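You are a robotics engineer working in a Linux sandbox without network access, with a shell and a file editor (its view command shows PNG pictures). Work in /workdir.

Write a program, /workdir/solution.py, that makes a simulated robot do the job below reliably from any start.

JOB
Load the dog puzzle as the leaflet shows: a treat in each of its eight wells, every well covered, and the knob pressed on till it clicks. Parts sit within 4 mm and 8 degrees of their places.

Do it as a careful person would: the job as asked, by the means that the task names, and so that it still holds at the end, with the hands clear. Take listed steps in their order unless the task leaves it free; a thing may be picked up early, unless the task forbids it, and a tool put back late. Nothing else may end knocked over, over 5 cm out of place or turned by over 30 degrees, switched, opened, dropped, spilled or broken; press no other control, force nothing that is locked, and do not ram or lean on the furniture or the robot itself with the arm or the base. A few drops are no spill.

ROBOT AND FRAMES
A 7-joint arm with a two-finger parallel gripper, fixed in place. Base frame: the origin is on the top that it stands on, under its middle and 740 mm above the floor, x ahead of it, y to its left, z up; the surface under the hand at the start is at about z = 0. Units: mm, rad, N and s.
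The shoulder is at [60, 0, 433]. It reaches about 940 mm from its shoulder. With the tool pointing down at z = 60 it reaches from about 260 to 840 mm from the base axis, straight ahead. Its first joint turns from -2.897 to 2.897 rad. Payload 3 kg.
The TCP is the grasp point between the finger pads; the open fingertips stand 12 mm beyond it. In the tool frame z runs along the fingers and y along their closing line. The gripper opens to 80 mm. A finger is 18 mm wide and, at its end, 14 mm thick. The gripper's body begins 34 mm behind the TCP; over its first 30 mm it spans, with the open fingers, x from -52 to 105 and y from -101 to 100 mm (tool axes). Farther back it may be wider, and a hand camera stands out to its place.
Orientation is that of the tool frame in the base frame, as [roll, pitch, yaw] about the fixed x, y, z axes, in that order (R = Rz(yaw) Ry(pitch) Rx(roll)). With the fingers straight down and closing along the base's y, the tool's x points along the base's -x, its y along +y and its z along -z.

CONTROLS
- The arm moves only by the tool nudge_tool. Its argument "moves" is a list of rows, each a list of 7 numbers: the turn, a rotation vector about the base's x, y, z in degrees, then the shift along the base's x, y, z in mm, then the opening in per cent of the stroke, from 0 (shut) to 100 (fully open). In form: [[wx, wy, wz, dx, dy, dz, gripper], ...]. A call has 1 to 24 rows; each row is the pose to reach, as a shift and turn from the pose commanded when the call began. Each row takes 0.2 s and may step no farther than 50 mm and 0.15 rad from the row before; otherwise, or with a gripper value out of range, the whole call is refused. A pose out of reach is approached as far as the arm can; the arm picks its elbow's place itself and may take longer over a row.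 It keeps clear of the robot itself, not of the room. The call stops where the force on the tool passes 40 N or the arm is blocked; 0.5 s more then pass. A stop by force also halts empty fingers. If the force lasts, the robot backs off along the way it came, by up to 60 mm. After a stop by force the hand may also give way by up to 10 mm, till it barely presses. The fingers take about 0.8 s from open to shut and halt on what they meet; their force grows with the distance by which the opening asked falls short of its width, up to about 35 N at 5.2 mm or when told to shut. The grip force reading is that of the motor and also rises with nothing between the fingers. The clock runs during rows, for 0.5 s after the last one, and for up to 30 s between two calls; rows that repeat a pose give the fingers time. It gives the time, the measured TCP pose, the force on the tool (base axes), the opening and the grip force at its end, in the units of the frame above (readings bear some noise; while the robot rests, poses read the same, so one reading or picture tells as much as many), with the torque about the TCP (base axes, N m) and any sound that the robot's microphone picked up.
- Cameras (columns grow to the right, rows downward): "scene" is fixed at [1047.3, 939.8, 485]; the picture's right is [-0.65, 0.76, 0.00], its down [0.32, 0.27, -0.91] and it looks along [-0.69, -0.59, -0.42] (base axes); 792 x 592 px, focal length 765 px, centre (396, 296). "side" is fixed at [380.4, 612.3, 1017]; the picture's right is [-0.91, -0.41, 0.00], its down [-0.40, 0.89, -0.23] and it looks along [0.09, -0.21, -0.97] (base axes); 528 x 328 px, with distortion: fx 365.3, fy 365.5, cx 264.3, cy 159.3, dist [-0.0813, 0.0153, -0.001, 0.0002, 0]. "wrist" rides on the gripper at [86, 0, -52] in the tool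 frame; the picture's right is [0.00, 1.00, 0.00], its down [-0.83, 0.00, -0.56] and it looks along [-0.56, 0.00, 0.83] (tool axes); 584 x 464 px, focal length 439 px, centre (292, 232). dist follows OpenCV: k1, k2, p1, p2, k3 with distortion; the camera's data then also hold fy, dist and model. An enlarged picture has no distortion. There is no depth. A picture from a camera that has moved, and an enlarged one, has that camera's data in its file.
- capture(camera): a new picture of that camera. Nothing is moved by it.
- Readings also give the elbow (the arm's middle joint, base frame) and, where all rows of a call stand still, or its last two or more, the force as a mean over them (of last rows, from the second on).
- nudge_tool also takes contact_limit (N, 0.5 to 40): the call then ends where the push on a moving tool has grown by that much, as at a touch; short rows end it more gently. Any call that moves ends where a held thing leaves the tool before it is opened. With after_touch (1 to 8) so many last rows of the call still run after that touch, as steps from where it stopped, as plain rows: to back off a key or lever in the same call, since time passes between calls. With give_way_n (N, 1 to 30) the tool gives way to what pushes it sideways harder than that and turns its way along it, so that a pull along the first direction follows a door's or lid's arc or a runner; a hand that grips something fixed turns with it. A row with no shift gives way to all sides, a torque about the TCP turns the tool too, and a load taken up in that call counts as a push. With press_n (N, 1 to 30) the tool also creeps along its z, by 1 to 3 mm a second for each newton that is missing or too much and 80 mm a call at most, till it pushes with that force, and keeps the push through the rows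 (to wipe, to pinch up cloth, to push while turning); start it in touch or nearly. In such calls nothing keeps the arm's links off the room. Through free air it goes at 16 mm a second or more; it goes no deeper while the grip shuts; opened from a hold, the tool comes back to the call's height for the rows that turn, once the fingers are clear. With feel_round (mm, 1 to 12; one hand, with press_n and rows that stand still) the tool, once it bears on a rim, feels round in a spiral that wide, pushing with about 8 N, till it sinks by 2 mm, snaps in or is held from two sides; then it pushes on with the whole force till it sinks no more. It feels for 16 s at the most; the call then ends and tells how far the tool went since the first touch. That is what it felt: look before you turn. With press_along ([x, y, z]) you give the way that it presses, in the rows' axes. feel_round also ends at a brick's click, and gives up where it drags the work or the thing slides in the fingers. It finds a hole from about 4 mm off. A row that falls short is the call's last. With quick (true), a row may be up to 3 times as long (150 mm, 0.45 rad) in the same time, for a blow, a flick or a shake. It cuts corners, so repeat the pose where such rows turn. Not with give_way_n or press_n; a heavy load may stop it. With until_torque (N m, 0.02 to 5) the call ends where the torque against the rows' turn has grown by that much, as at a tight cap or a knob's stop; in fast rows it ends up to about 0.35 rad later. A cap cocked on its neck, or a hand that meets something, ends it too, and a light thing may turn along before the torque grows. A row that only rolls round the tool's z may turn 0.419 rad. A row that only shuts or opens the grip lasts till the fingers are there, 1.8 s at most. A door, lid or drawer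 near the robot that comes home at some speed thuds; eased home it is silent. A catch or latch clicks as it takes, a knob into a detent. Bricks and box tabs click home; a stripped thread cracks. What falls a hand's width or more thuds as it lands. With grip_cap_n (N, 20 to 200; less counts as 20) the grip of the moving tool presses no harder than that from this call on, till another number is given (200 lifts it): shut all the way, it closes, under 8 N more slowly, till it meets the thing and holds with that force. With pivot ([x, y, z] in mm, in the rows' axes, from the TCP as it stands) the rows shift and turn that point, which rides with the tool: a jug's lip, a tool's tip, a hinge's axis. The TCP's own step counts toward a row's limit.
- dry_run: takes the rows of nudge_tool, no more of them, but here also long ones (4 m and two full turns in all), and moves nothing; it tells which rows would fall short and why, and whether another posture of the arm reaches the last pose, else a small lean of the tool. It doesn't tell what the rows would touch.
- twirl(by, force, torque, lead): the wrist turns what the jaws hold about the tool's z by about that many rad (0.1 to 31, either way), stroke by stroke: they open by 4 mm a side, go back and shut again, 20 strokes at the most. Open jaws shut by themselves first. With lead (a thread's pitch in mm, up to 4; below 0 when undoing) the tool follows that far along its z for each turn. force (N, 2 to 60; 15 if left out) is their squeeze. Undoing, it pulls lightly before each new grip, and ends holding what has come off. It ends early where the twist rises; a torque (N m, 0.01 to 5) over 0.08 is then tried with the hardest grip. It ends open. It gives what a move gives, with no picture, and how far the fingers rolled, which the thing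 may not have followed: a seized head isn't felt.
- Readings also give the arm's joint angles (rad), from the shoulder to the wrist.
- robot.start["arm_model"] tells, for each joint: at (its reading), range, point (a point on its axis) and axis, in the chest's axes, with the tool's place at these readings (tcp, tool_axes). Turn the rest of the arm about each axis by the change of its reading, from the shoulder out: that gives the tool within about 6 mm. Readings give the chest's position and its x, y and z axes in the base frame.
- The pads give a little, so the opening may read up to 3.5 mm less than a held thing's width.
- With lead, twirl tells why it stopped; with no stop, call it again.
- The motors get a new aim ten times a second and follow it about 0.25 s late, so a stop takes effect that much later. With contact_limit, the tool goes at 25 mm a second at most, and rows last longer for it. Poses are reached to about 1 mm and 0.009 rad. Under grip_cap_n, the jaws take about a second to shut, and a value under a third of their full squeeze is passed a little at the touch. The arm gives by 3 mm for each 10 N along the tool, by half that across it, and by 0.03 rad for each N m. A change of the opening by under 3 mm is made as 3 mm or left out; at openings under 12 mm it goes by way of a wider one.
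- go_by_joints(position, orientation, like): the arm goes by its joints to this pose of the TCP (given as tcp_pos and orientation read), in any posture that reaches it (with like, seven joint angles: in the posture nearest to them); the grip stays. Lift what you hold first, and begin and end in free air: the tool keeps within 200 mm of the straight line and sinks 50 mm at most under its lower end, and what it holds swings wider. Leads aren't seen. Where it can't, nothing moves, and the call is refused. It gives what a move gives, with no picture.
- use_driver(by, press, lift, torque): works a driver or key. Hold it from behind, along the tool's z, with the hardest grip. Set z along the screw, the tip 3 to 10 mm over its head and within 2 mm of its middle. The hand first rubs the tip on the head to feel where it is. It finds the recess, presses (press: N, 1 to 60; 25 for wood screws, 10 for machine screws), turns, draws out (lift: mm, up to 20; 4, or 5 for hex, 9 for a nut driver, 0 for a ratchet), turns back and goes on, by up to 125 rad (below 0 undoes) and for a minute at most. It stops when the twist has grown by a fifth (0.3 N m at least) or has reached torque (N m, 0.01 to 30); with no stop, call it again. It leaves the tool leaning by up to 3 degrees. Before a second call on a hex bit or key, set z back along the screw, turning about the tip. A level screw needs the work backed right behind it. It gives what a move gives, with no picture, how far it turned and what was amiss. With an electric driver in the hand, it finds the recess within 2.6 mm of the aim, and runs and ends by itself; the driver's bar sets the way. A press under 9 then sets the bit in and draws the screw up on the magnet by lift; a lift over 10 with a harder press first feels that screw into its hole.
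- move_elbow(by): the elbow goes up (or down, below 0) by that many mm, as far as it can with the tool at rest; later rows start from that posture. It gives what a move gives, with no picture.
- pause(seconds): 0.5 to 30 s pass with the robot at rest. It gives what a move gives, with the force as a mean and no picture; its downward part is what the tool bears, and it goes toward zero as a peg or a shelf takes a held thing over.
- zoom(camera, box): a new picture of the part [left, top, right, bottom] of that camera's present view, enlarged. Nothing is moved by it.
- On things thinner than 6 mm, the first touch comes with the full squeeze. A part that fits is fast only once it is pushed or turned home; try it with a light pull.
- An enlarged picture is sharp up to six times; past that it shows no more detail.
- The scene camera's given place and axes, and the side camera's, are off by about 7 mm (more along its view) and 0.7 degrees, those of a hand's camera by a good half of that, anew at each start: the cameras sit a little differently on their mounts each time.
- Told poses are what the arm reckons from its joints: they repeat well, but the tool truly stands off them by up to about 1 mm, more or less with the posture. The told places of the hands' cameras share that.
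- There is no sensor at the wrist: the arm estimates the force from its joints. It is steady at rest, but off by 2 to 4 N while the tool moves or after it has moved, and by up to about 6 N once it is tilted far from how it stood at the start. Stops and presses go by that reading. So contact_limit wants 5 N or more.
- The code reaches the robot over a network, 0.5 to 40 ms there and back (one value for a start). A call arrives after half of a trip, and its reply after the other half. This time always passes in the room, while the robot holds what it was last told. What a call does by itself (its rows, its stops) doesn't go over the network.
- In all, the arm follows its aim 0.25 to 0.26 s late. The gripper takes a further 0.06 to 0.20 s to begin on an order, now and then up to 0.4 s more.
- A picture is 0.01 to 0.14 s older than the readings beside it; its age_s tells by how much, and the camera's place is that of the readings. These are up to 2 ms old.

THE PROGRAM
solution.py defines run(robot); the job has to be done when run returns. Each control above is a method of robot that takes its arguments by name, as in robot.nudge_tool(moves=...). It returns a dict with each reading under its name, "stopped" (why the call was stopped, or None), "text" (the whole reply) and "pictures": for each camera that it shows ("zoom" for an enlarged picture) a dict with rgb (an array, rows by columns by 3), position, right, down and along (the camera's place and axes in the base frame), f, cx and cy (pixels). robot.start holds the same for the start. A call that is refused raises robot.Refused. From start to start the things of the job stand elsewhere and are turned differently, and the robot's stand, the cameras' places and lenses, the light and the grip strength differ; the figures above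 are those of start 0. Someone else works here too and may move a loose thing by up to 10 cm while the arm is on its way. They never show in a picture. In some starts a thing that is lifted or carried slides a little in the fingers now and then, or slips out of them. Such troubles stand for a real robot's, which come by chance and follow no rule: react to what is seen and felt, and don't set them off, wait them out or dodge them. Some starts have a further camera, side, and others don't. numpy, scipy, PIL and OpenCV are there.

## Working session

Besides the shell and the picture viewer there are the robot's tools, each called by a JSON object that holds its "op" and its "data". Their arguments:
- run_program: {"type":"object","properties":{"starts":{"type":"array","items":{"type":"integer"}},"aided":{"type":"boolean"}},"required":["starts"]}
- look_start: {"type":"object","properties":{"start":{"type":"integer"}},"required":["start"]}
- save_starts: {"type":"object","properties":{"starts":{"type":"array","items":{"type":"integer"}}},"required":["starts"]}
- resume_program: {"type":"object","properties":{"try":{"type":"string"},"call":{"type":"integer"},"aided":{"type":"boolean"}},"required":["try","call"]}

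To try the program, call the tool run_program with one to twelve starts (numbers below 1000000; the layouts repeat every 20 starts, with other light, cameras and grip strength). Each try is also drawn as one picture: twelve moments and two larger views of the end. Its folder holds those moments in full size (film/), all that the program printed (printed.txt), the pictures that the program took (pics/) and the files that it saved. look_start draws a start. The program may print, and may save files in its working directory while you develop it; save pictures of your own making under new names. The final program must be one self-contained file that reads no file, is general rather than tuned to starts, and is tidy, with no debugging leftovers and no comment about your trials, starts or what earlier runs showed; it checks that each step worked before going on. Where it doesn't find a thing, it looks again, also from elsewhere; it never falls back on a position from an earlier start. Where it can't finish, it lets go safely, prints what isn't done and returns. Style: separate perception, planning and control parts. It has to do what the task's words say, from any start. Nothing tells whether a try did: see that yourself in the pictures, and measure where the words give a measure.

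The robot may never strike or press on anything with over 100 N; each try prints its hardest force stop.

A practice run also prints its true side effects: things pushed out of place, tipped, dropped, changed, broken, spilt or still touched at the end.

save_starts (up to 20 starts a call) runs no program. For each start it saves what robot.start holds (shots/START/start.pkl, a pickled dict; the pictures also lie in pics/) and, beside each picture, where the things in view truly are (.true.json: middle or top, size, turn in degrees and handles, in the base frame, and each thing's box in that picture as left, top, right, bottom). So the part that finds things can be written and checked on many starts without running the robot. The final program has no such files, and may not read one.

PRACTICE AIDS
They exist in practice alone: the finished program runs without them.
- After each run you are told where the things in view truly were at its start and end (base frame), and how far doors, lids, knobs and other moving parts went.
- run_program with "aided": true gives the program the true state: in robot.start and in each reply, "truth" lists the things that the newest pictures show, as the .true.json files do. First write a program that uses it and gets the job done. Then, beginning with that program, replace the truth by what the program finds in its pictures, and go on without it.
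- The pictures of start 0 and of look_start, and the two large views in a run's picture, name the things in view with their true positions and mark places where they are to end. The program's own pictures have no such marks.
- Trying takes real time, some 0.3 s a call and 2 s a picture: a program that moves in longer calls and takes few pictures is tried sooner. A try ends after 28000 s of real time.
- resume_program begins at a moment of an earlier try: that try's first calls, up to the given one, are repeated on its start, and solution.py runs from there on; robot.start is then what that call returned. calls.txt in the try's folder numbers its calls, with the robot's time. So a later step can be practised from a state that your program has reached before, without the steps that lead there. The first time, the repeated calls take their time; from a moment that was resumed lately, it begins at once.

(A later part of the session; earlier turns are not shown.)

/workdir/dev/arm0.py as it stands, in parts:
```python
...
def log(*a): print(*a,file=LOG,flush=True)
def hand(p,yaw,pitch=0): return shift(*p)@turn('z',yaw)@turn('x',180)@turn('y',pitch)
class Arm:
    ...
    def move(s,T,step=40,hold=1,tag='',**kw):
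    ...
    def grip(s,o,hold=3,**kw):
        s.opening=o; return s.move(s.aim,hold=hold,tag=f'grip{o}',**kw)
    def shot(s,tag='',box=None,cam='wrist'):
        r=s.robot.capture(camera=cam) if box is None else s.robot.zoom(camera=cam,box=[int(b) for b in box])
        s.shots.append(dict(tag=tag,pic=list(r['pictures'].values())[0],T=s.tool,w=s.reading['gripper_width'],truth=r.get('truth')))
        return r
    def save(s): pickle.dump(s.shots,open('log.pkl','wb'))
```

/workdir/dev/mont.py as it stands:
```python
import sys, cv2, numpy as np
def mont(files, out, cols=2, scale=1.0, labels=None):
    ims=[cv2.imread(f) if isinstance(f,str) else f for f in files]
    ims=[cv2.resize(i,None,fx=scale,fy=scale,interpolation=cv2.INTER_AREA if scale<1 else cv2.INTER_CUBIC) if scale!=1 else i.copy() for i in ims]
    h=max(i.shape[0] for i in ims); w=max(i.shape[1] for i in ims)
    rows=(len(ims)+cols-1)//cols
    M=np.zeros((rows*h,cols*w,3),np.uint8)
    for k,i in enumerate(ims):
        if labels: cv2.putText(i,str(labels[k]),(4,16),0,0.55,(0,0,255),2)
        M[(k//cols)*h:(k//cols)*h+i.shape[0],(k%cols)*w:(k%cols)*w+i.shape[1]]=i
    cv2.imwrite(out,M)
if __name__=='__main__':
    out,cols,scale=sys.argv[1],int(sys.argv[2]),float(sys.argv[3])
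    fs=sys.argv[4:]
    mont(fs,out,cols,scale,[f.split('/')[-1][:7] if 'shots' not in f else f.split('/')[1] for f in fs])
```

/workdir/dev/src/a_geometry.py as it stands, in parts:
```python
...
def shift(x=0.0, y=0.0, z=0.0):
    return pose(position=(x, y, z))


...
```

```bash
cd /workdir && cut -c1-420 runs/008_start22/log.txt | sed -e 's/ q \[[^]]*\]//' | head -90; cat > dev/lg.py <<'E'
import sys,pickle; sys.path.insert(0,'dev')
from mont import *
L=pickle.load(open(f'runs/{sys.argv[1]}/log.pkl','rb'))
idx=eval(sys.argv[2]) if len(sys.argv)>2 else range(len(L))
idx=[i for i in idx if i<len(L)]
mont([L[i]['pic']['rgb'][...,::-1] for i in idx],'dev/img/lg.png',int(sys.argv[3]) if len(sys.argv)>3 else 4,float(sys.argv[4]) if len(sys.argv)>4 else 0.66,[f"{i} {L[i]['tag']}" for i in idx])
E
python3 dev/lg.py 008_start22 "[0,1,2,4,14,15,16,17,18,19,20,22]"
```

```text
 want [539. 436. 110.] err [-0.5 -0.5  0. ] [-0.02  0.   -0.03] F [-1.5, -0.4, -0.3] w 35.8 0.0 stop None t 1.9 {}
down want [539. 436.  25.] err [-0.3 -0.7 21.4] [-0.02 -0.11 -0.03] F [-0.1, -0.7, 0.6] w 35.5 0.1 stop stopped in row 6: the force on the tool passed its limit at 40 N (the readings are from after the stop); the commanded pose is now the measured one t 3.5 {'stops so far': '1, the hardest at 40 N', 'stopped in row 6': 'the force on the tool passed its limit at 40 N
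   TEXT clock: 3.5
tcp_pos: [538.7, 435.3, 46.4]
orientation: [3.142, 0.002, 3.141]
force: [-0.1, -0.7, 0.6]
wrist_torque: [0.17, -0.12, -0.01]
gripper_width: 35.5
gripper_force: 0.1
joint angles: [0.723, 0.942, 0.016, 1.705, -0.03, 0.494, 0.757]
elbow: [287.2, 201.9, 552.0]
joints allow a turn about the tool's z of: [1.745, -4.887]
chest position: [0.1, 0.1, 432.9]
chest axes: [[1.0, 0.0, 0.0], [0.0, 1.0, 0.0], [0.0, 0.0, 1.0]]
stops so far: 1, the hardest at 40 N
stopped in row 6: the force on the tool passed its limit at 40 N (the readings are from after the stop); the commanded pose is now the measured one
grip0 want [538.7 435.3  46.4] err [0. 0. 0.] [0. 0. 0.] F [0.0, -0.6, -0.3] w 0.0 25.4 stop None t 5.2 {'mean force': [-0.04, -0.81, -0.08], 'stops so far': '1, the hardest at 40 N'}
 want [538.7 435.3 110. ] err [-0.3  0.   0. ] [0. 0. 0.] F [-2.2, 0.0, 1.3] w 0.0 25.2 stop None t 6.4 {'stops so far': '1, the hardest at 40 N'}
 want [512.8 365.  110. ] err [-0.1  0.6 -0.4] [ 0.09 -0.11 -0.03] F [0.6, 0.8, 1.1] w 0.0 24.8 stop None t 7.5 {'stops so far': '1, the hardest at 40 N'}
 want [512.8 365.   57. ] err [-0.2  0.3 -0.2] [-0.02 -0.11 -0.03] F [-1.1, -0.2, -0.7] w 0.0 25.1 stop None t 8.8 {'stops so far': '1, the hardest at 40 N'}
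grip26 want [512.8 365.   57. ] err [-0.2  0.3 -0.2] [-0.02 -0.11 -0.03] F [-1.4, -0.3, -0.7] w 25.9 0.0 stop None t 10.4 {'mean force': [-1.22, -0.22, -0.75], 'stops so far': '1, the hardest at 40 N'}
 want [512.8 365.  110. ] err [-0.4  0.5  0. ] [-0.02 -0.11 -0.03] F [-1.3, 1.1, -1.7] w 25.9 0.1 stop None t 11.5 {'stops so far': '1, the hardest at 40 N'}
 want [636. 392. 110.] err [-0.3  0.  -0.3] [-0.02  0.   -0.03] F [-0.4, -1.0, 0.7] w 35.8 0.1 stop None t 13.0 {'stops so far': '1, the hardest at 40 N'}
down want [636. 392.  25.] err [ 0.5  0.6 11. ] [-0.02 -0.11 -0.03] F [-2.0, -1.5, 1.9] w 35.8 0.1 stop stopped in row 6: the force on the tool passed its limit at 40 N (the readings are from after the stop); the commanded pose is now the measured one t 14.7 {'stops so far': '2, the hardest at 40 N', 'stopped in row 6': 'the force on the tool passed its limit at 40
   TEXT clock: 14.7
tcp_pos: [636.5, 392.6, 36.0]
orientation: [3.142, 0.002, 3.141]
force: [-2.0, -1.5, 1.9]
wrist_torque: [0.42, -0.18, -0.09]
gripper_width: 35.8
gripper_force: 0.1
joint angles: [0.586, 1.087, 0.012, 1.431, -0.021, 0.621, 0.609]
elbow: [324.1, 177.0, 507.2]
joints allow a turn about the tool's z of: [1.745, -4.712]
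chest position: [0.1, 0.1, 432.9]
chest axes: [[1.0, 0.0, 0.0], [0.0, 1.0, 0.0], [0.0, 0.0, 1.0]]
stops so far: 2, the hardest at 40 N
stopped in row 6: the force on the tool passed its limit at 40 N (the readings are from after the stop); the commanded pose is now the measured one
grip0 want [636.5 392.6  36. ] err [-0.1  0.1  0.4] [0. 0. 0.] F [-2.3, -0.8, 0.4] w 0.0 0.0 stop None t 17.1 {'mean force': [-2.22, -0.84, 0.74], 'stops so far': '2, the hardest at 40 N'}
 want [636.5 392.6 110. ] err [-0.7  0.   0.1] [ 0.11 -0.    0.  ] F [-0.5, 0.5, 0.4] w 0.0 0.0 stop None t 18.2 {'stops so far': '2, the hardest at 40 N'}
 want [424. 239. 110.] err [-1.  -0.2 -0.4] [ 0.09 -0.11 -0.03] F [-0.9, -0.6, 1.0] w 0.0 0.0 stop None t 20.4 {'stops so far': '2, the hardest at 40 N'}
 want [424. 239.  54.] err [-0.1  0.  -0.1] [-0.02  0.06 -0.03] F [-1.3, 1.4, 0.8] w 0.0 0.0 stop None t 21.7 {'stops so far': '2, the hardest at 40 N'}
grip26 want [424. 239.  54.] err [-0.2  0.  -0.1] [-0.02  0.06 -0.03] F [-1.3, 1.3, 0.8] w 25.9 0.1 stop None t 23.2 {'mean force': [-1.25, 1.34, 0.76], 'stops so far': '2, the hardest at 40 N'}
 want [424. 239. 110.] err [-0.1  0.2  0.3] [-0.02  0.   -0.03] F [-1.4, 0.6, -1.8] w 25.9 0.1 stop None t 24.3 {'stops so far': '2, the hardest at 40 N'}
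 want [655. 274. 110.] err [ 0.2 -0.4 -0.4] [-0.02  0.06 -0.03] F [-1.5, -0.8, -0.3] w 35.8 0.0 stop None t 26.3 {'stops so far': '2, the hardest at 40 N'}
down want [655. 274.  25.] err [ 0.  -0.2 -0.2] [-0.02  0.   -0.03] F [-1.0, -0.6, 0.9] w 35.8 0.1 stop None t 28.0 {'stops so far': '2, the hardest at 40 N'}
grip0 want [655. 274.  25.] err [ 0.1 -0.2 -0.2] [-0.02  0.   -0.03] F [-1.0, -0.7, 1.0] w 15.0 18.8 stop None t 30.2 {'mean force': [-0.99, -0.63, 0.95], 'stops so far': '2, the hardest at 40 N'}
 want [655. 274. 110.] err [-0.1 -0.2 -0.7] [-0.02  0.   -0.03] F [-2.3, 0.0, -0.1] w 15.0 18.8 stop None t 31.5 {'stops so far': '2, the hardest at 40 N'}
 want [561. 265. 110.] err [-0.4 -0.2 -0.1] [-0.02  0.   -0.03] F [-1.6, -1.3, 0.4] w 15.0 18.6 stop None t 32.8 {'stops so far': '2, the hardest at 40 N'}
 want [561.  265.   47.5] err [ 0.   0.3 -0.1] [-0.02  0.   -0.03] F [-1.2, 0.5, 0.2] w 15.0 18.5 stop None t 34.4 {'stops so far': '2, the hardest at 40 N'}
grip26 want [561.  265.   47.5] err [ 0.   0.3 -0.1] [-0.02  0.   -0.03] F [-1.2, 0.6, 0.3] w 26.2 0.0 stop None t 35.9 {'mean force': [-1.24, 0.58, 0.29], 'stops so far': '2, the hardest at 40 N'}
 want [561. 265. 110.] err [-0.5  0.6  0. ] [-0.02  0.   -0.03] F [-1.3, -3.0, 0.2] w 26.2 0.2 stop None t 37.0 {'stops so far': '2, the hardest at 40 N'}
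 want [590. 458. 110.] err [-0.2 -0.3  0.1] [-0.11 -0.09  0.22] F [-2.2, -1.2, 0.0] w 40.0 0.0 stop None t 40.2 {'stops so far': '2, the hardest at 40 N'}
down want [590. 458.  33.] err [-0.2  0.3 -0.6] [ 0.   -0.09  0.1 ] F [-1.6, 0.9, -0.1] w 40.0 0.1 stop None t 41.7 {'stops so far': '2, the hardest at 40 N'}
grip0 want [590. 458.  33.] err [-0.1  0.2 -0.5] [ 0.   -0.09  0.1 ] F [-1.2, 0.9, 0.0] w 13.4 32.0 stop None t 43.5 {'mean force': [-1.38, 0.88, 0.05], 'stops so far': '2, the hardest at 40 N'}
 want [590. 458. 110.] err [-0.2 -0.2  0.1] [ 0.   -0.09  0.1 ] F [-0.3, -0.1, 0.4] w 13.4 31.6 stop None t 44.6 {'stops so far': '2, the hardest at 40 N'}
 want [460. 365. 110.] err [ 0.2 -0.3 -0.4] [-0.11 -0.09  0.1 ] F [-0.9, -0.9, -3.3] w 13.4 32.2 stop None t 46.1 {'stops so far': '2, the hardest at 40 N'}
 want [460. 365.  72.] err [ 0.1  0.4 -0.1] [ 0.   -0.09  0.1 ] F [-0.9, 1.1, 0.1] w 13.4 31.9 stop None t 47.2 {'stops so far': '2, the hardest at 40 N'}
seat want [460. 365.  56.] err [0.6 0.5 2.4] [ 0.   -0.09  0.1 ] F [-2.5, -1.9, 1.0] w 13.4 31.8 stop stopped in row 5: the force on the tool changed by as much as was asked; the commanded pose now lies on the row's line, as far along as the tool got t 49.0 {'stops so far': '2, the hardest at 40 N', 'stopped in row 5': "the force on the tool changed by as much as 
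   TEXT clock: 49.0
tcp_pos: [460.6, 365.5, 58.4]
orientation: [-3.14, 0.0, -1.569]
force: [-2.5, -1.9, 1.0]
wrist_torque: [0.35, -0.25, -0.05]
gripper_width: 13.4
gripper_force: 31.8
joint angles: [0.452, 0.757, 0.223, 2.117, -0.513, 0.318, -0.466]
elbow: [300.0, 137.0, 608.0]
joints allow a turn about the tool's z of: [3.665, -3.491]
chest position: [0.1, 0.1, 432.9]
chest axes: [[1.0, 0.0, 0.0], [0.0, 1.0, 0.0], [0.0, 0.0, 1.0]]
stops so far: 2, the hardest at 40 N
stopped in row 5: the force on the tool changed by as much as was asked; the commanded pose now lies on the row's line, as far along as the tool got
 want [460.6 365.5  59.2] err [ 0.  -0.2  0.1] [0. 0. 0.] F [-2.7, 0.0, -0.8] w 13.4 31.9 stop None t 50.0 {'stops so far': '2, the hardest at 40 N'}
slide want [520.6 365.5  59.2] err [-7.7 -0.2 -0.8] [-0.23  0.3  -0.  ] F [-0.5, -0.3, 1.4] w 13.4 32.1 stop stopped in row 13: the force on the tool changed by as much as was asked; the commanded pose now lies on the row's line, as far along as the tool got t 53.1 {'stops so far': '2, the hardest at 40 N', 'stopped in row 13': "the force on the tool changed by as m
   TEXT clock: 53.1
tcp_pos: [512.9, 365.3, 58.4]
orientation: [3.138, -0.004, -1.569]
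force: [-0.5, -0.3, 1.4]
wrist_torque: [0.38, -0.03, -0.02]
gripper_width: 13.4
gripper_force: 32.1
joint angles: [0.384, 0.822, 0.255, 1.97, -0.48, 0.412, -0.567]
elbow: [317.1, 126.9, 589.0]
joints allow a turn about the tool's z of: [3.665, -3.491]
chest position: [0.1, 0.1, 432.9]
chest axes: [[1.0, 0.0, 0.0], [0.0, 1.0, 0.0], [0.0, 0.0, 1.0]]
stops so far: 2, the hardest at 40 N
stopped in row 13: the force on the tool changed by as much as was asked; the commanded pose now lies on the row's line, as far along as the tool got
grip30 want [512.9 365.3  58.4] err [0.  0.1 0. ] [-0.    0.   -0.11] F [-0.5, -0.3, 1.4] w 30.4 0.1 stop None t 54.9 {'mean force': [-0.45, -0.3, 1.43], 'stops so far': '2, the hardest at 40 N'}
```

View /workdir/dev/img/lg.png

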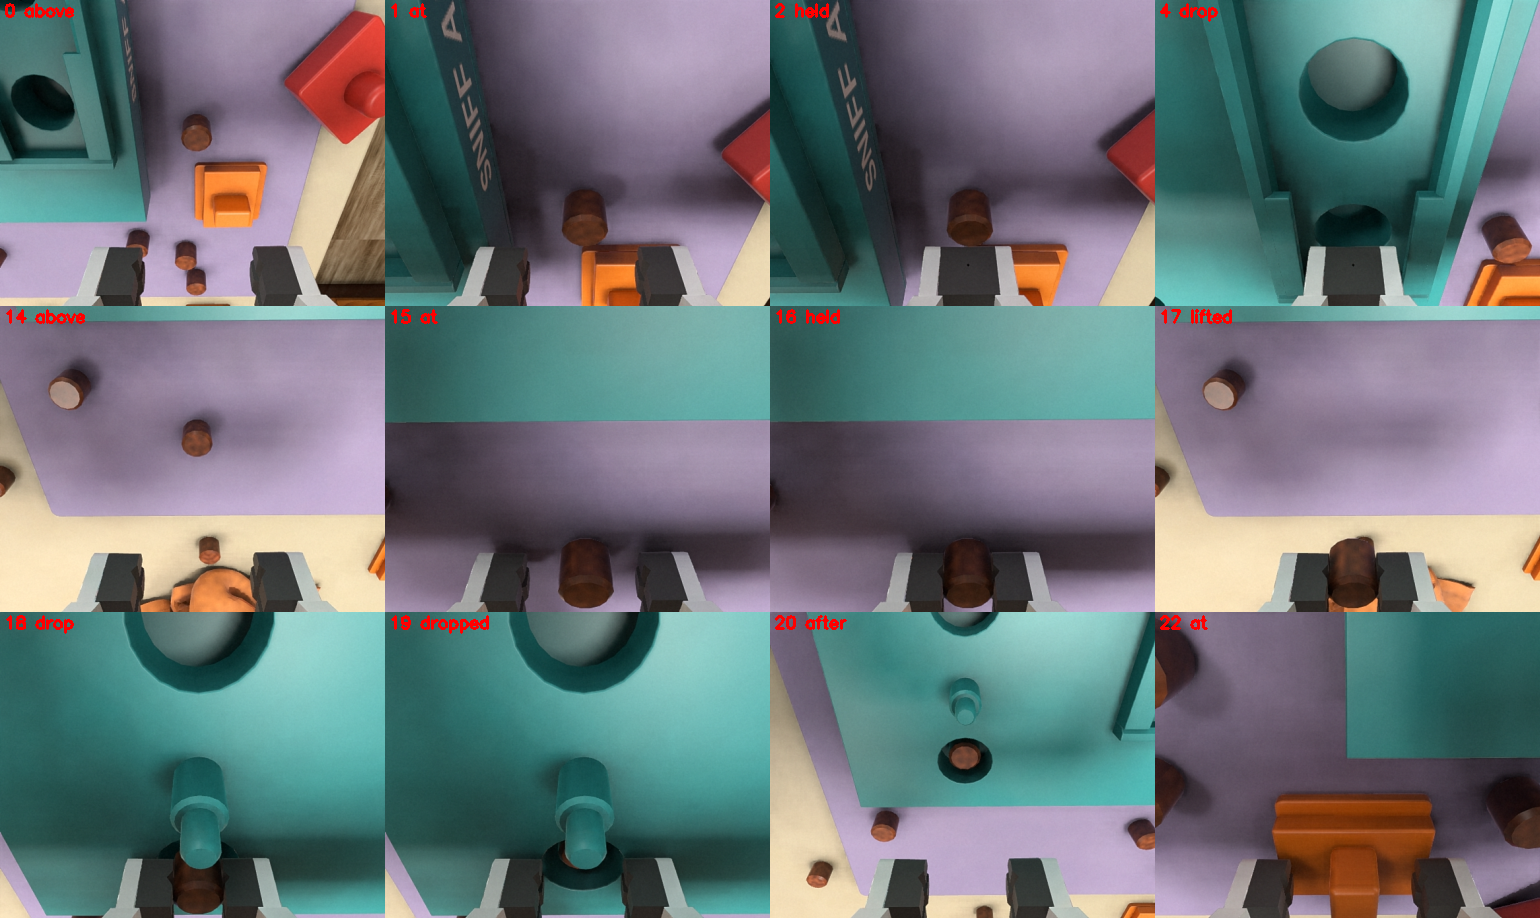

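```bash
cd /workdir && grep -E "want" runs/008_start22/log.txt | sed -e 's/ q \[[^]]*\]//' | cut -c1-190 | tail -n +32; python3 dev/lg.py 008_start22 "[25,26,27,28,31,33,34,35,38,40,41,42,43]" 4 0.66
```

```text
 want [460.6 365.5  59.2] err [ 0.  -0.2  0.1] [0. 0. 0.] F [-2.7, 0.0, -0.8] w 13.4 31.9 stop None t 50.0 {'stops so far': '2, the hardest at 40 N'}
slide want [520.6 365.5  59.2] err [-7.7 -0.2 -0.8] [-0.23  0.3  -0.  ] F [-0.5, -0.3, 1.4] w 13.4 32.1 stop stopped in row 13: the force on the tool changed by as much as was asked; the com
grip30 want [512.9 365.3  58.4] err [0.  0.1 0. ] [-0.    0.   -0.11] F [-0.5, -0.3, 1.4] w 30.4 0.1 stop None t 54.9 {'mean force': [-0.45, -0.3, 1.43], 'stops so far': '2, the hardest at 4
 want [512.9 365.3 110. ] err [0.5 0.  0. ] [-0.    0.   -0.11] F [-0.6, 0.3, 0.9] w 30.4 0.0 stop None t 56.0 {'stops so far': '2, the hardest at 40 N'}
 want [250. 380. 110.] err [0.8 0.4 0.4] [ 0.09 -0.29  0.03] F [-0.7, 0.3, 0.0] w 44.2 0.1 stop None t 59.1 {'stops so far': '2, the hardest at 40 N'}
down want [250. 380.  51.] err [ 0.4  0.3 -0.2] [ 0.03 -0.29  0.09] F [-1.4, -1.9, 1.3] w 44.2 0.1 stop None t 60.4 {'stops so far': '2, the hardest at 40 N'}
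grip0 want [250. 380.  51.] err [ 0.4  0.3 -0.2] [ 0.03 -0.29  0.09] F [-1.3, -2.1, 1.3] w 19.5 32.1 stop None t 62.2 {'mean force': [-1.39, -1.96, 1.31], 'stops so far': '2, the hardest at 
 want [250. 380. 110.] err [ 0.7 -0.1  0.2] [ 0.03 -0.29  0.09] F [-0.6, 1.0, -0.5] w 19.5 32.5 stop None t 63.3 {'stops so far': '2, the hardest at 40 N'}
 want [424. 239. 110.] err [ 0.9 -0.2  0.5] [ 0.09 -0.23 -0.21] F [-1.7, -0.7, 0.1] w 19.5 31.7 stop None t 65.4 {'stops so far': '2, the hardest at 40 N'}
 want [424. 239.  87.] err [ 0.6 -0.2  0.2] [ 0.09 -0.23 -0.21] F [-0.5, -1.9, -0.4] w 19.5 31.7 stop None t 66.5 {'stops so far': '2, the hardest at 40 N'}
seat want [424. 239.  74.] err [1.8 0.3 9.1] [ 0.09 -0.23 -0.21] F [-0.6, -1.2, 0.8] w 19.5 31.8 stop stopped in row 4: the force on the tool changed by as much as was asked; the commanded p
grip40 want [425.8 239.3  83.1] err [-1.4  0.1  0. ] [ 0.11 -0.    0.  ] F [-0.2, -1.4, 0.1] w 40.3 0.0 stop None t 69.5 {'mean force': [-0.25, -1.38, 0.16], 'stops so far': '2, the hardest 
 want [425.8 239.3 110. ] err [-1.3  0.3 -0.3] [ 0.11 -0.    0.  ] F [-0.1, -0.4, -1.1] w 40.3 0.0 stop None t 70.4 {'stops so far': '2, the hardest at 40 N'}
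 want [278. 477. 110.] err [-1.9 -0.2 -0.5] [-0.09  0.28 -0.07] F [-0.9, -1.0, -0.2] w 50.6 0.1 stop None t 72.6 {'stops so far': '2, the hardest at 40 N'}
down want [278. 477.  23.] err [-1.6  0.3  0.3] [-0.03  0.3  -0.07] F [-1.0, 1.7, 0.5] w 50.6 0.0 stop None t 74.3 {'stops so far': '2, the hardest at 40 N'}
grip0 want [278. 477.  23.] err [-1.6  0.3  0.3] [-0.06  0.35  0.27] F [-0.9, 0.8, 0.9] w 29.4 32.2 stop None t 76.0 {'mean force': [-0.9, 0.83, 0.92], 'stops so far': '2, the hardest at 40 
 want [278. 477. 110.] err [-0.9 -0.6 -0.4] [-0.06  0.35  0.27] F [-1.1, -0.2, -1.8] w 29.4 31.8 stop None t 77.4 {'stops so far': '2, the hardest at 40 N'}
 want [524. 265. 110.] err [-1.3  1.1 -0.4] [0.03 0.17 0.21] F [-0.2, 0.8, -2.2] w 29.4 32.0 stop None t 80.7 {'stops so far': '2, the hardest at 40 N'}
 want [524. 265.  79.] err [-1.   0.  -0.3] [0.09 0.17 0.21] F [-0.3, 0.9, 0.8] w 29.4 32.7 stop None t 82.5 {'stops so far': '2, the hardest at 40 N'}
seat want [524. 265.  46.] err [-0.9 -0.3 18.7] [0.03 0.17 0.21] F [-2.0, 0.6, 1.6] w 29.4 32.4 stop stopped in row 6: the force on the tool changed by as much as was asked; the commanded po
grip50 want [523.1 264.7  64.7] err [-0.4  0.8  0. ] [0. 0. 0.] F [-0.2, 0.0, -0.2] w 49.6 0.0 stop None t 85.9 {'mean force': [-0.39, 0.1, 0.06], 'stops so far': '2, the hardest at 40 N'}
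 want [523.1 264.7 110. ] err [-0.4  0.2  0. ] [ 0.06 -0.06 -0.  ] F [0.6, -0.4, -0.6] w 49.6 0.0 stop None t 87.0 {'stops so far': '2, the hardest at 40 N'}
 want [430. 450. 110.] err [-0.4  0.5 -0.4] [0.03 0.17 0.21] F [-3.0, -0.7, 0.4] w 49.6 0.1 stop None t 88.9 {'stops so far': '2, the hardest at 40 N'}
```

View /workdir/dev/img/lg.png

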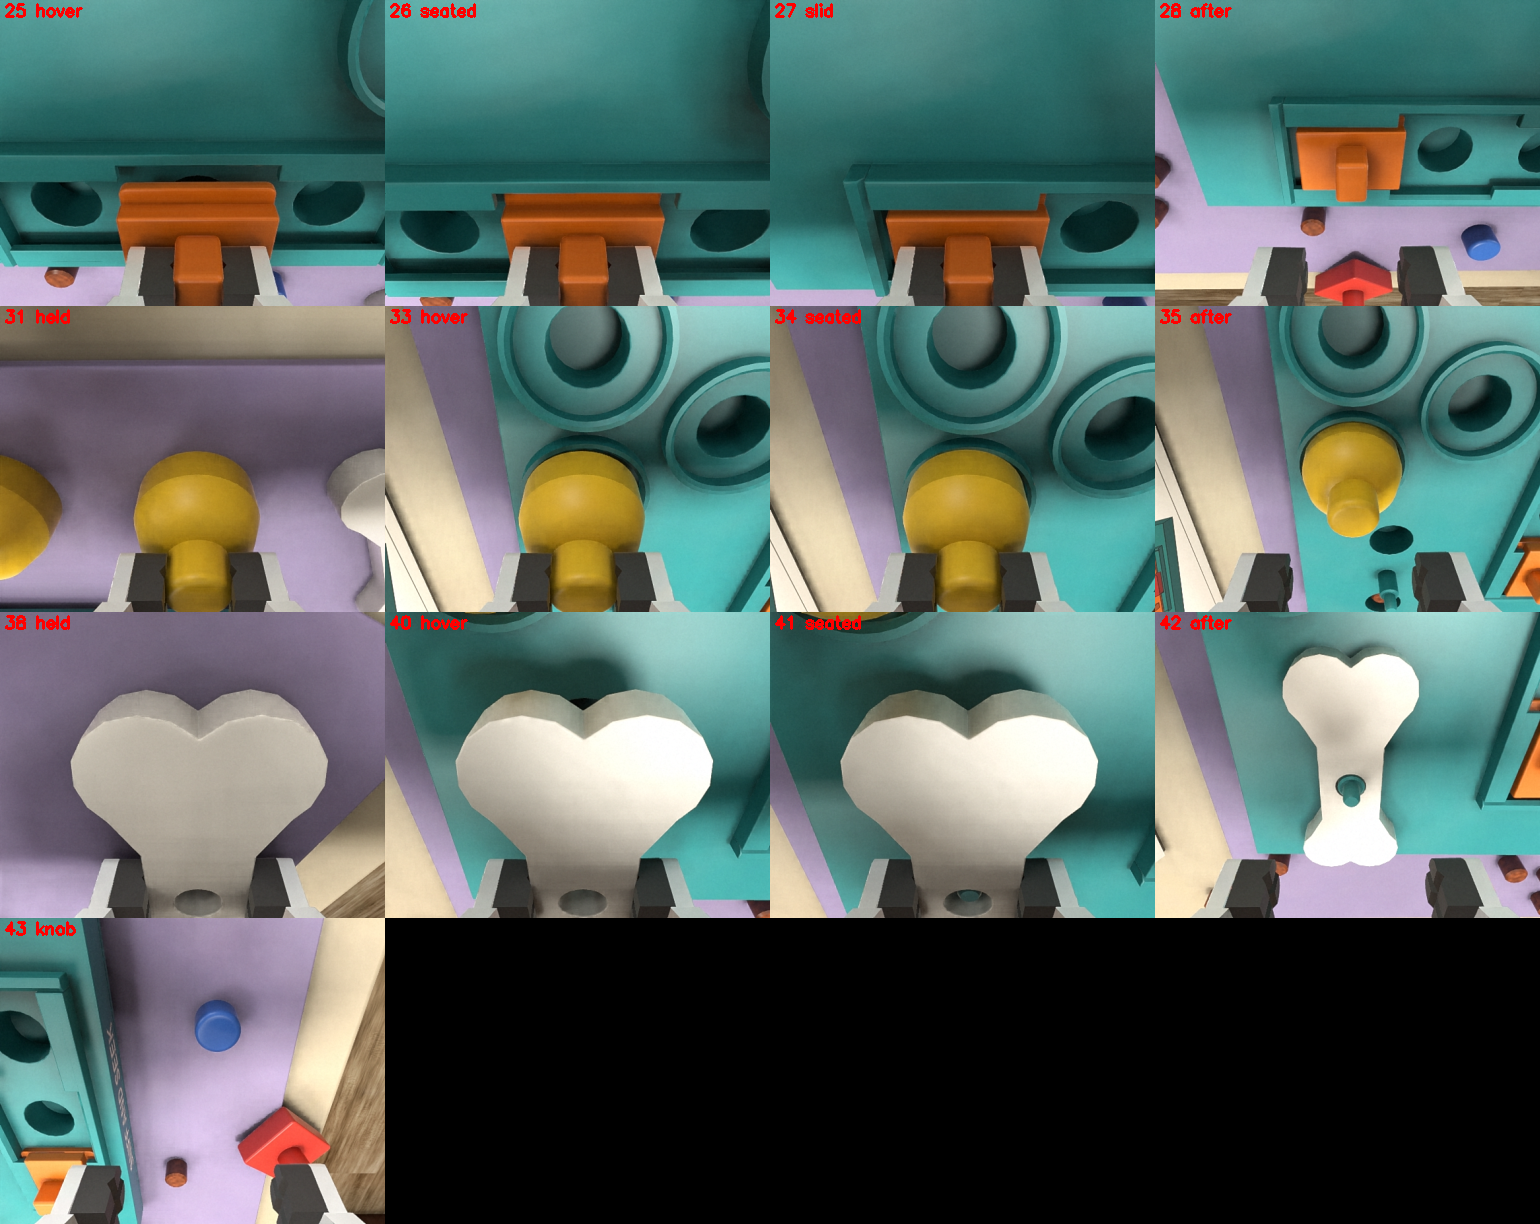

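```bash
cd /workdir && tail -5 runs/008_start22/calls.txt | cut -c1-200; cat > dev/t2.py <<'E'
def run(robot):
    a=Arm(robot); a.opening=44
    r=a.shot('knob'); c=r['pictures']['wrist']
    hsv=cv2.cvtColor(c['rgb'],cv2.COLOR_RGB2HSV_FULL).astype(float); hsv[...,0]*=360/256
    v,u=np.nonzero((hsv[...,0]>205)&(hsv[...,0]<236)&(hsv[...,1]>110))
    ray=(u.mean()-c['cx'])/c['f']*np.array(c['right'])+(v.mean()-c['cy'])/c['f']*np.array(c['down'])+c['along']
    p=(c['position']+ray*(17-c['position'][2])/ray[2])[:2]; log(p)
    def up(z=110): T=a.aim.copy(); T[2,3]=z; a.move(T)
    a.move(hand((*p,110),270)); a.move(hand((*p,8+4+12),270),step=20); a.shot('at'); a.grip(0); a.shot('held'); up()
    g=(527.5,265)
    a.move(hand((*g,110),180)); a.move(hand((*g,34+26+16+4),180),step=20); a.shot('hover')
    a.move(hand((*g,34+15+16-3),180),step=3,contact_limit=8,tag='seat'); a.shot('seated')
    for k in range(8):
        l=a.move(shift(0,0,-1.5)@a.aim,hold=2,tag='push')
        log(l['text'].split('chest axes')[1][50:])
        if l['stopped']: break
    a.shot('pressed')
    a.move(shift(0,0,6)@a.aim,hold=2,tag='back')
    a.grip(44); a.shot('open'); up(); a.shot('after'); a.move(hand((470,265,120),180,-20)); a.shot('side')
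    a.save()
E
cat dev/src/a_geometry.py dev/src/b_models.py dev/arm0.py dev/t2.py > solution.py
```

```text
94 85.9 s nudge_tool
95 87.0 s nudge_tool
96 87.0 s capture
97 88.9 s nudge_tool
98 88.9 s capture
```

{"op": "resume_program", "data": {"try": "008_start22", "call": 98, "aided": true}}

```text
start 22: the program ran to its end; ended at 118 s after 28 calls; force stops 2, the hardest at 40 N; side effects: none; picture: runs/009_start22/film.png
truly, at the start (base frame, mm): dog puzzle base middle [460.0, 305.0, 34.0], turned -180.0 degrees; meaty dog treat middle [692.0, 143.0, 8.0], turned -167.0 degrees; meaty dog treat middle [539.0, 436.0, 16.0], turned -54.0 degrees; meaty dog treat middle [636.0, 392.0, 16.0], turned -67.0 degrees; meaty dog treat middle [686.0, 436.0, 16.0], turned -55.0 degrees; meaty dog treat middle [655.0, 274.0, 16.0], turned -78.0 degrees; meaty dog treat middle [763.0, 285.0, 8.0], turned -102.0 degrees; meaty dog treat middle [626.0, 210.0, 16.0], turned 163.0 degrees; meaty dog treat middle [650.0, 428.0, 16.0], turned -1.0 degrees; sliding cover middle [776.0, 449.0, 14.0], turned -180.0 degrees; sliding cover middle [590.0, 458.0, 22.0], turned -180.0 degrees; stop block middle [511.0, 516.0, 23.0], turned 46.0 degrees; hiding cup middle [250.0, 220.0, 30.0], turned -180.0 degrees; hiding cup middle [250.0, 300.0, 30.0], turned -180.0 degrees; hiding cup middle [250.0, 380.0, 30.0], turned -180.0 degrees; swivel bone middle [278.0, 477.0, 15.0], turned 24.0 degrees
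truly, at the end (base frame, mm): dog puzzle base middle [464.0, 306.0, 34.0], turned 179.0 degrees; meaty dog treat middle [692.0, 143.0, 8.0], turned -167.0 degrees; meaty dog treat middle [539.0, 436.0, 16.0], turned -54.0 degrees; meaty dog treat middle [636.0, 392.0, 16.0], turned -67.0 degrees; meaty dog treat middle [686.0, 436.0, 16.0], turned -55.0 degrees; meaty dog treat middle [564.0, 264.0, 22.0], turned -80.0 degrees; meaty dog treat middle [763.0, 285.0, 8.0], turned -102.0 degrees; meaty dog treat middle [626.0, 210.0, 16.0], turned 163.0 degrees; meaty dog treat middle [650.0, 428.0, 16.0], turned -1.0 degrees; sliding cover middle [776.0, 449.0, 14.0], turned -180.0 degrees; sliding cover middle [513.0, 365.0, 48.0], turned 180.0 degrees; stop block middle [511.0, 517.0, 23.0], turned 46.0 degrees; hiding cup middle [250.0, 220.0, 30.0], turned -180.0 degrees; hiding cup middle [250.0, 300.0, 30.0], turned -180.0 degrees; hiding cup middle [426.0, 240.0, 56.0], turned 176.0 degrees; swivel bone middle [528.0, 265.0, 41.0], turned 0.0 degrees
```

```bash
cd /workdir && grep -E "want|sound|heard|click" runs/009_start22/log.txt | sed -e 's/ q \[[^]]*\]//' -e "s/'stops so far': '2, the hardest at 40 N'//" | cut -c1-330; python3 dev/lg.py 009_start22 "range(9)" 4 0.66
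```

```text
 want [411.3 463.5 110. ] err [ 0.03 -0.09 -0.1 ] [-0.23 -0.09 -0.18] F [-2.1, -0.4, 0.3] w 43.5 0.1 stop None t 92.1 {}
 want [411.3 463.5  24. ] err [-0.17 -0.49 -0.3 ] [-0.23 -0.09 -0.3 ] F [-1.4, -1.1, 0.1] w 43.5 0.1 stop None t 93.8 {}
grip0 want [411.3 463.5  24. ] err [-0.07 -0.49 -0.2 ] [-0.11 -0.09 -0.3 ] F [-1.3, -1.1, 0.3] w 23.0 31.6 stop None t 95.4 {'mean force': [-1.33, -1.13, 0.31], }
 want [411.3 463.5 110. ] err [-0.07 -0.19  0.3 ] [-0.23 -0.09 -0.3 ] F [-1.2, 0.8, 0.1] w 23.0 31.8 stop None t 96.7 {}
 want [527.5 265.  110. ] err [-0.2 -0.1  0.3] [-0.21 -0.4  -0.26] F [-1.0, -0.7, 0.1] w 23.0 32.3 stop None t 99.8 {}
 want [527.5 265.   80. ] err [ 0.1  0.1 -0.3] [-0.15 -0.29 -0.21] F [-0.5, 0.6, -0.1] w 23.0 32.0 stop None t 100.9 {}
seat want [527.5 265.   62. ] err [0.4 0.  5.1] [-0.15 -0.29 -0.21] F [-0.3, 0.0, -0.4] w 23.0 32.1 stop stopped in row 7: the force on the tool changed by as much as was asked; the commanded pose now lies on the row's line, as far along as the tool got t 102.8 {, 'stopped in row 7': "the force on the tool changed by as much as 
push want [527.9 265.   65.6] err [0.4 0.3 1.3] [-0.06 -0.11 -0.  ] F [-0.6, 0.0, 3.2] w 23.0 31.9 stop None t 103.9 {'mean force': [-0.81, -0.22, 3.28], }
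push want [527.9 265.   64.1] err [0.5 0.2 2.8] [ 0.06 -0.11  0.  ] F [-0.9, 0.3, 5.4] w 23.0 32.0 stop None t 105.0 {'mean force': [-0.97, 0.24, 5.56], }
push want [527.9 265.   62.6] err [0.5 0.2 4.2] [ 0.06 -0.11  0.11] F [-1.9, -0.3, 8.0] w 23.0 32.1 stop None t 106.2 {'mean force': [-1.92, -0.16, 7.97], }
push want [527.9 265.   61.1] err [0.5 0.3 5.6] [ 0.06 -0.11  0.11] F [-3.7, -1.1, 12.7] w 23.0 31.9 stop None t 107.3 {'mean force': [-3.82, -1.21, 12.87], }
push want [527.9 265.   59.6] err [0.5 0.3 7. ] [-0.06 -0.11  0.11] F [-4.7, -1.7, 15.3] w 23.0 31.8 stop None t 108.4 {'mean force': [-4.74, -1.68, 15.34], }
push want [527.9 265.   58.1] err [0.2 0.2 7.6] [ 0.06 -0.11  0.  ] F [-7.7, -2.9, 20.2] w 23.0 32.0 stop None t 109.5 {'mean force': [-7.71, -2.9, 20.25], 'heard': 'snap', }
heard: snap
push want [527.9 265.   56.6] err [0.3 0.2 9.1] [-0.06 -0.11 -0.  ] F [-9.1, -4.8, 22.7] w 23.0 32.3 stop None t 110.6 {'mean force': [-9.24, -4.87, 22.61], }
push want [527.9 265.   55.1] err [0.8 0.3 9.5] [-0.06 -0.11 -0.  ] F [-9.6, -5.2, 24.7] w 23.0 32.0 stop None t 111.7 {'mean force': [-9.56, -5.21, 24.75], }
back want [527.9 265.   61.1] err [0.8 0.3 3.5] [ 0.06 -0.23  0.  ] F [-2.8, -0.2, 9.1] w 23.0 31.9 stop None t 112.9 {'mean force': [-2.76, -0.16, 8.98], }
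grip44 want [527.9 265.   61.1] err [0.9 0.4 3.5] [ 0.06 -0.11  0.  ] F [-1.3, 0.0, -0.3] w 44.2 0.0 stop None t 115.0 {'mean force': [-1.23, 0.08, -0.15], }
 want [527.9 265.  110. ] err [-0.5 -0.4 -0.6] [ 0.06 -0.11  0.  ] F [-0.6, -0.8, -0.9] w 44.2 0.1 stop None t 116.2 {}
 want [470. 265. 120.] err [-0.7  0.   0. ] [0.09 0.   0.12] F [-1.7, 0.7, 2.2] w 44.2 0.1 stop None t 117.5 {}
```

View /workdir/dev/img/lg.png

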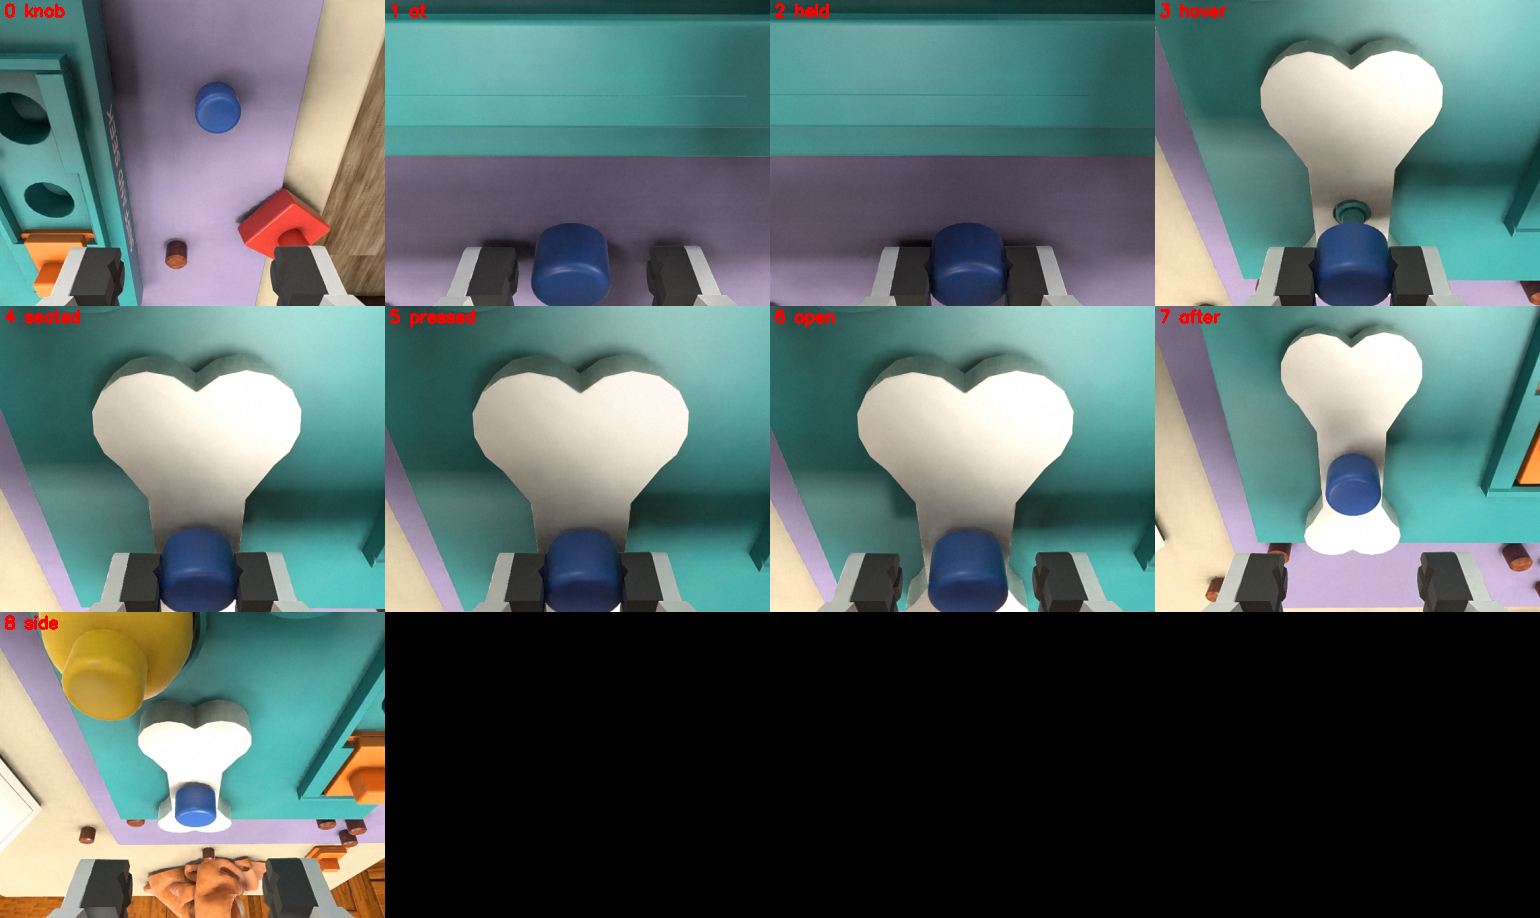

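```bash
cd /workdir && python3 - <<'E'
import sys,pickle; sys.path.insert(0,'dev')
from mont import *
ims=[];lab=[]
for s in range(20,30):
    L=pickle.load(open(f'runs/007_start{s}/log.pkl','rb'))
    for i in (0,4) if s%2 else (2,6): ims.append(L[i]['pic']['rgb'][...,::-1]); lab.append(f'{s}.{i}')
mont(ims,'dev/img/sv.png',5,0.55,lab)
E
```

```text
(no output)
```

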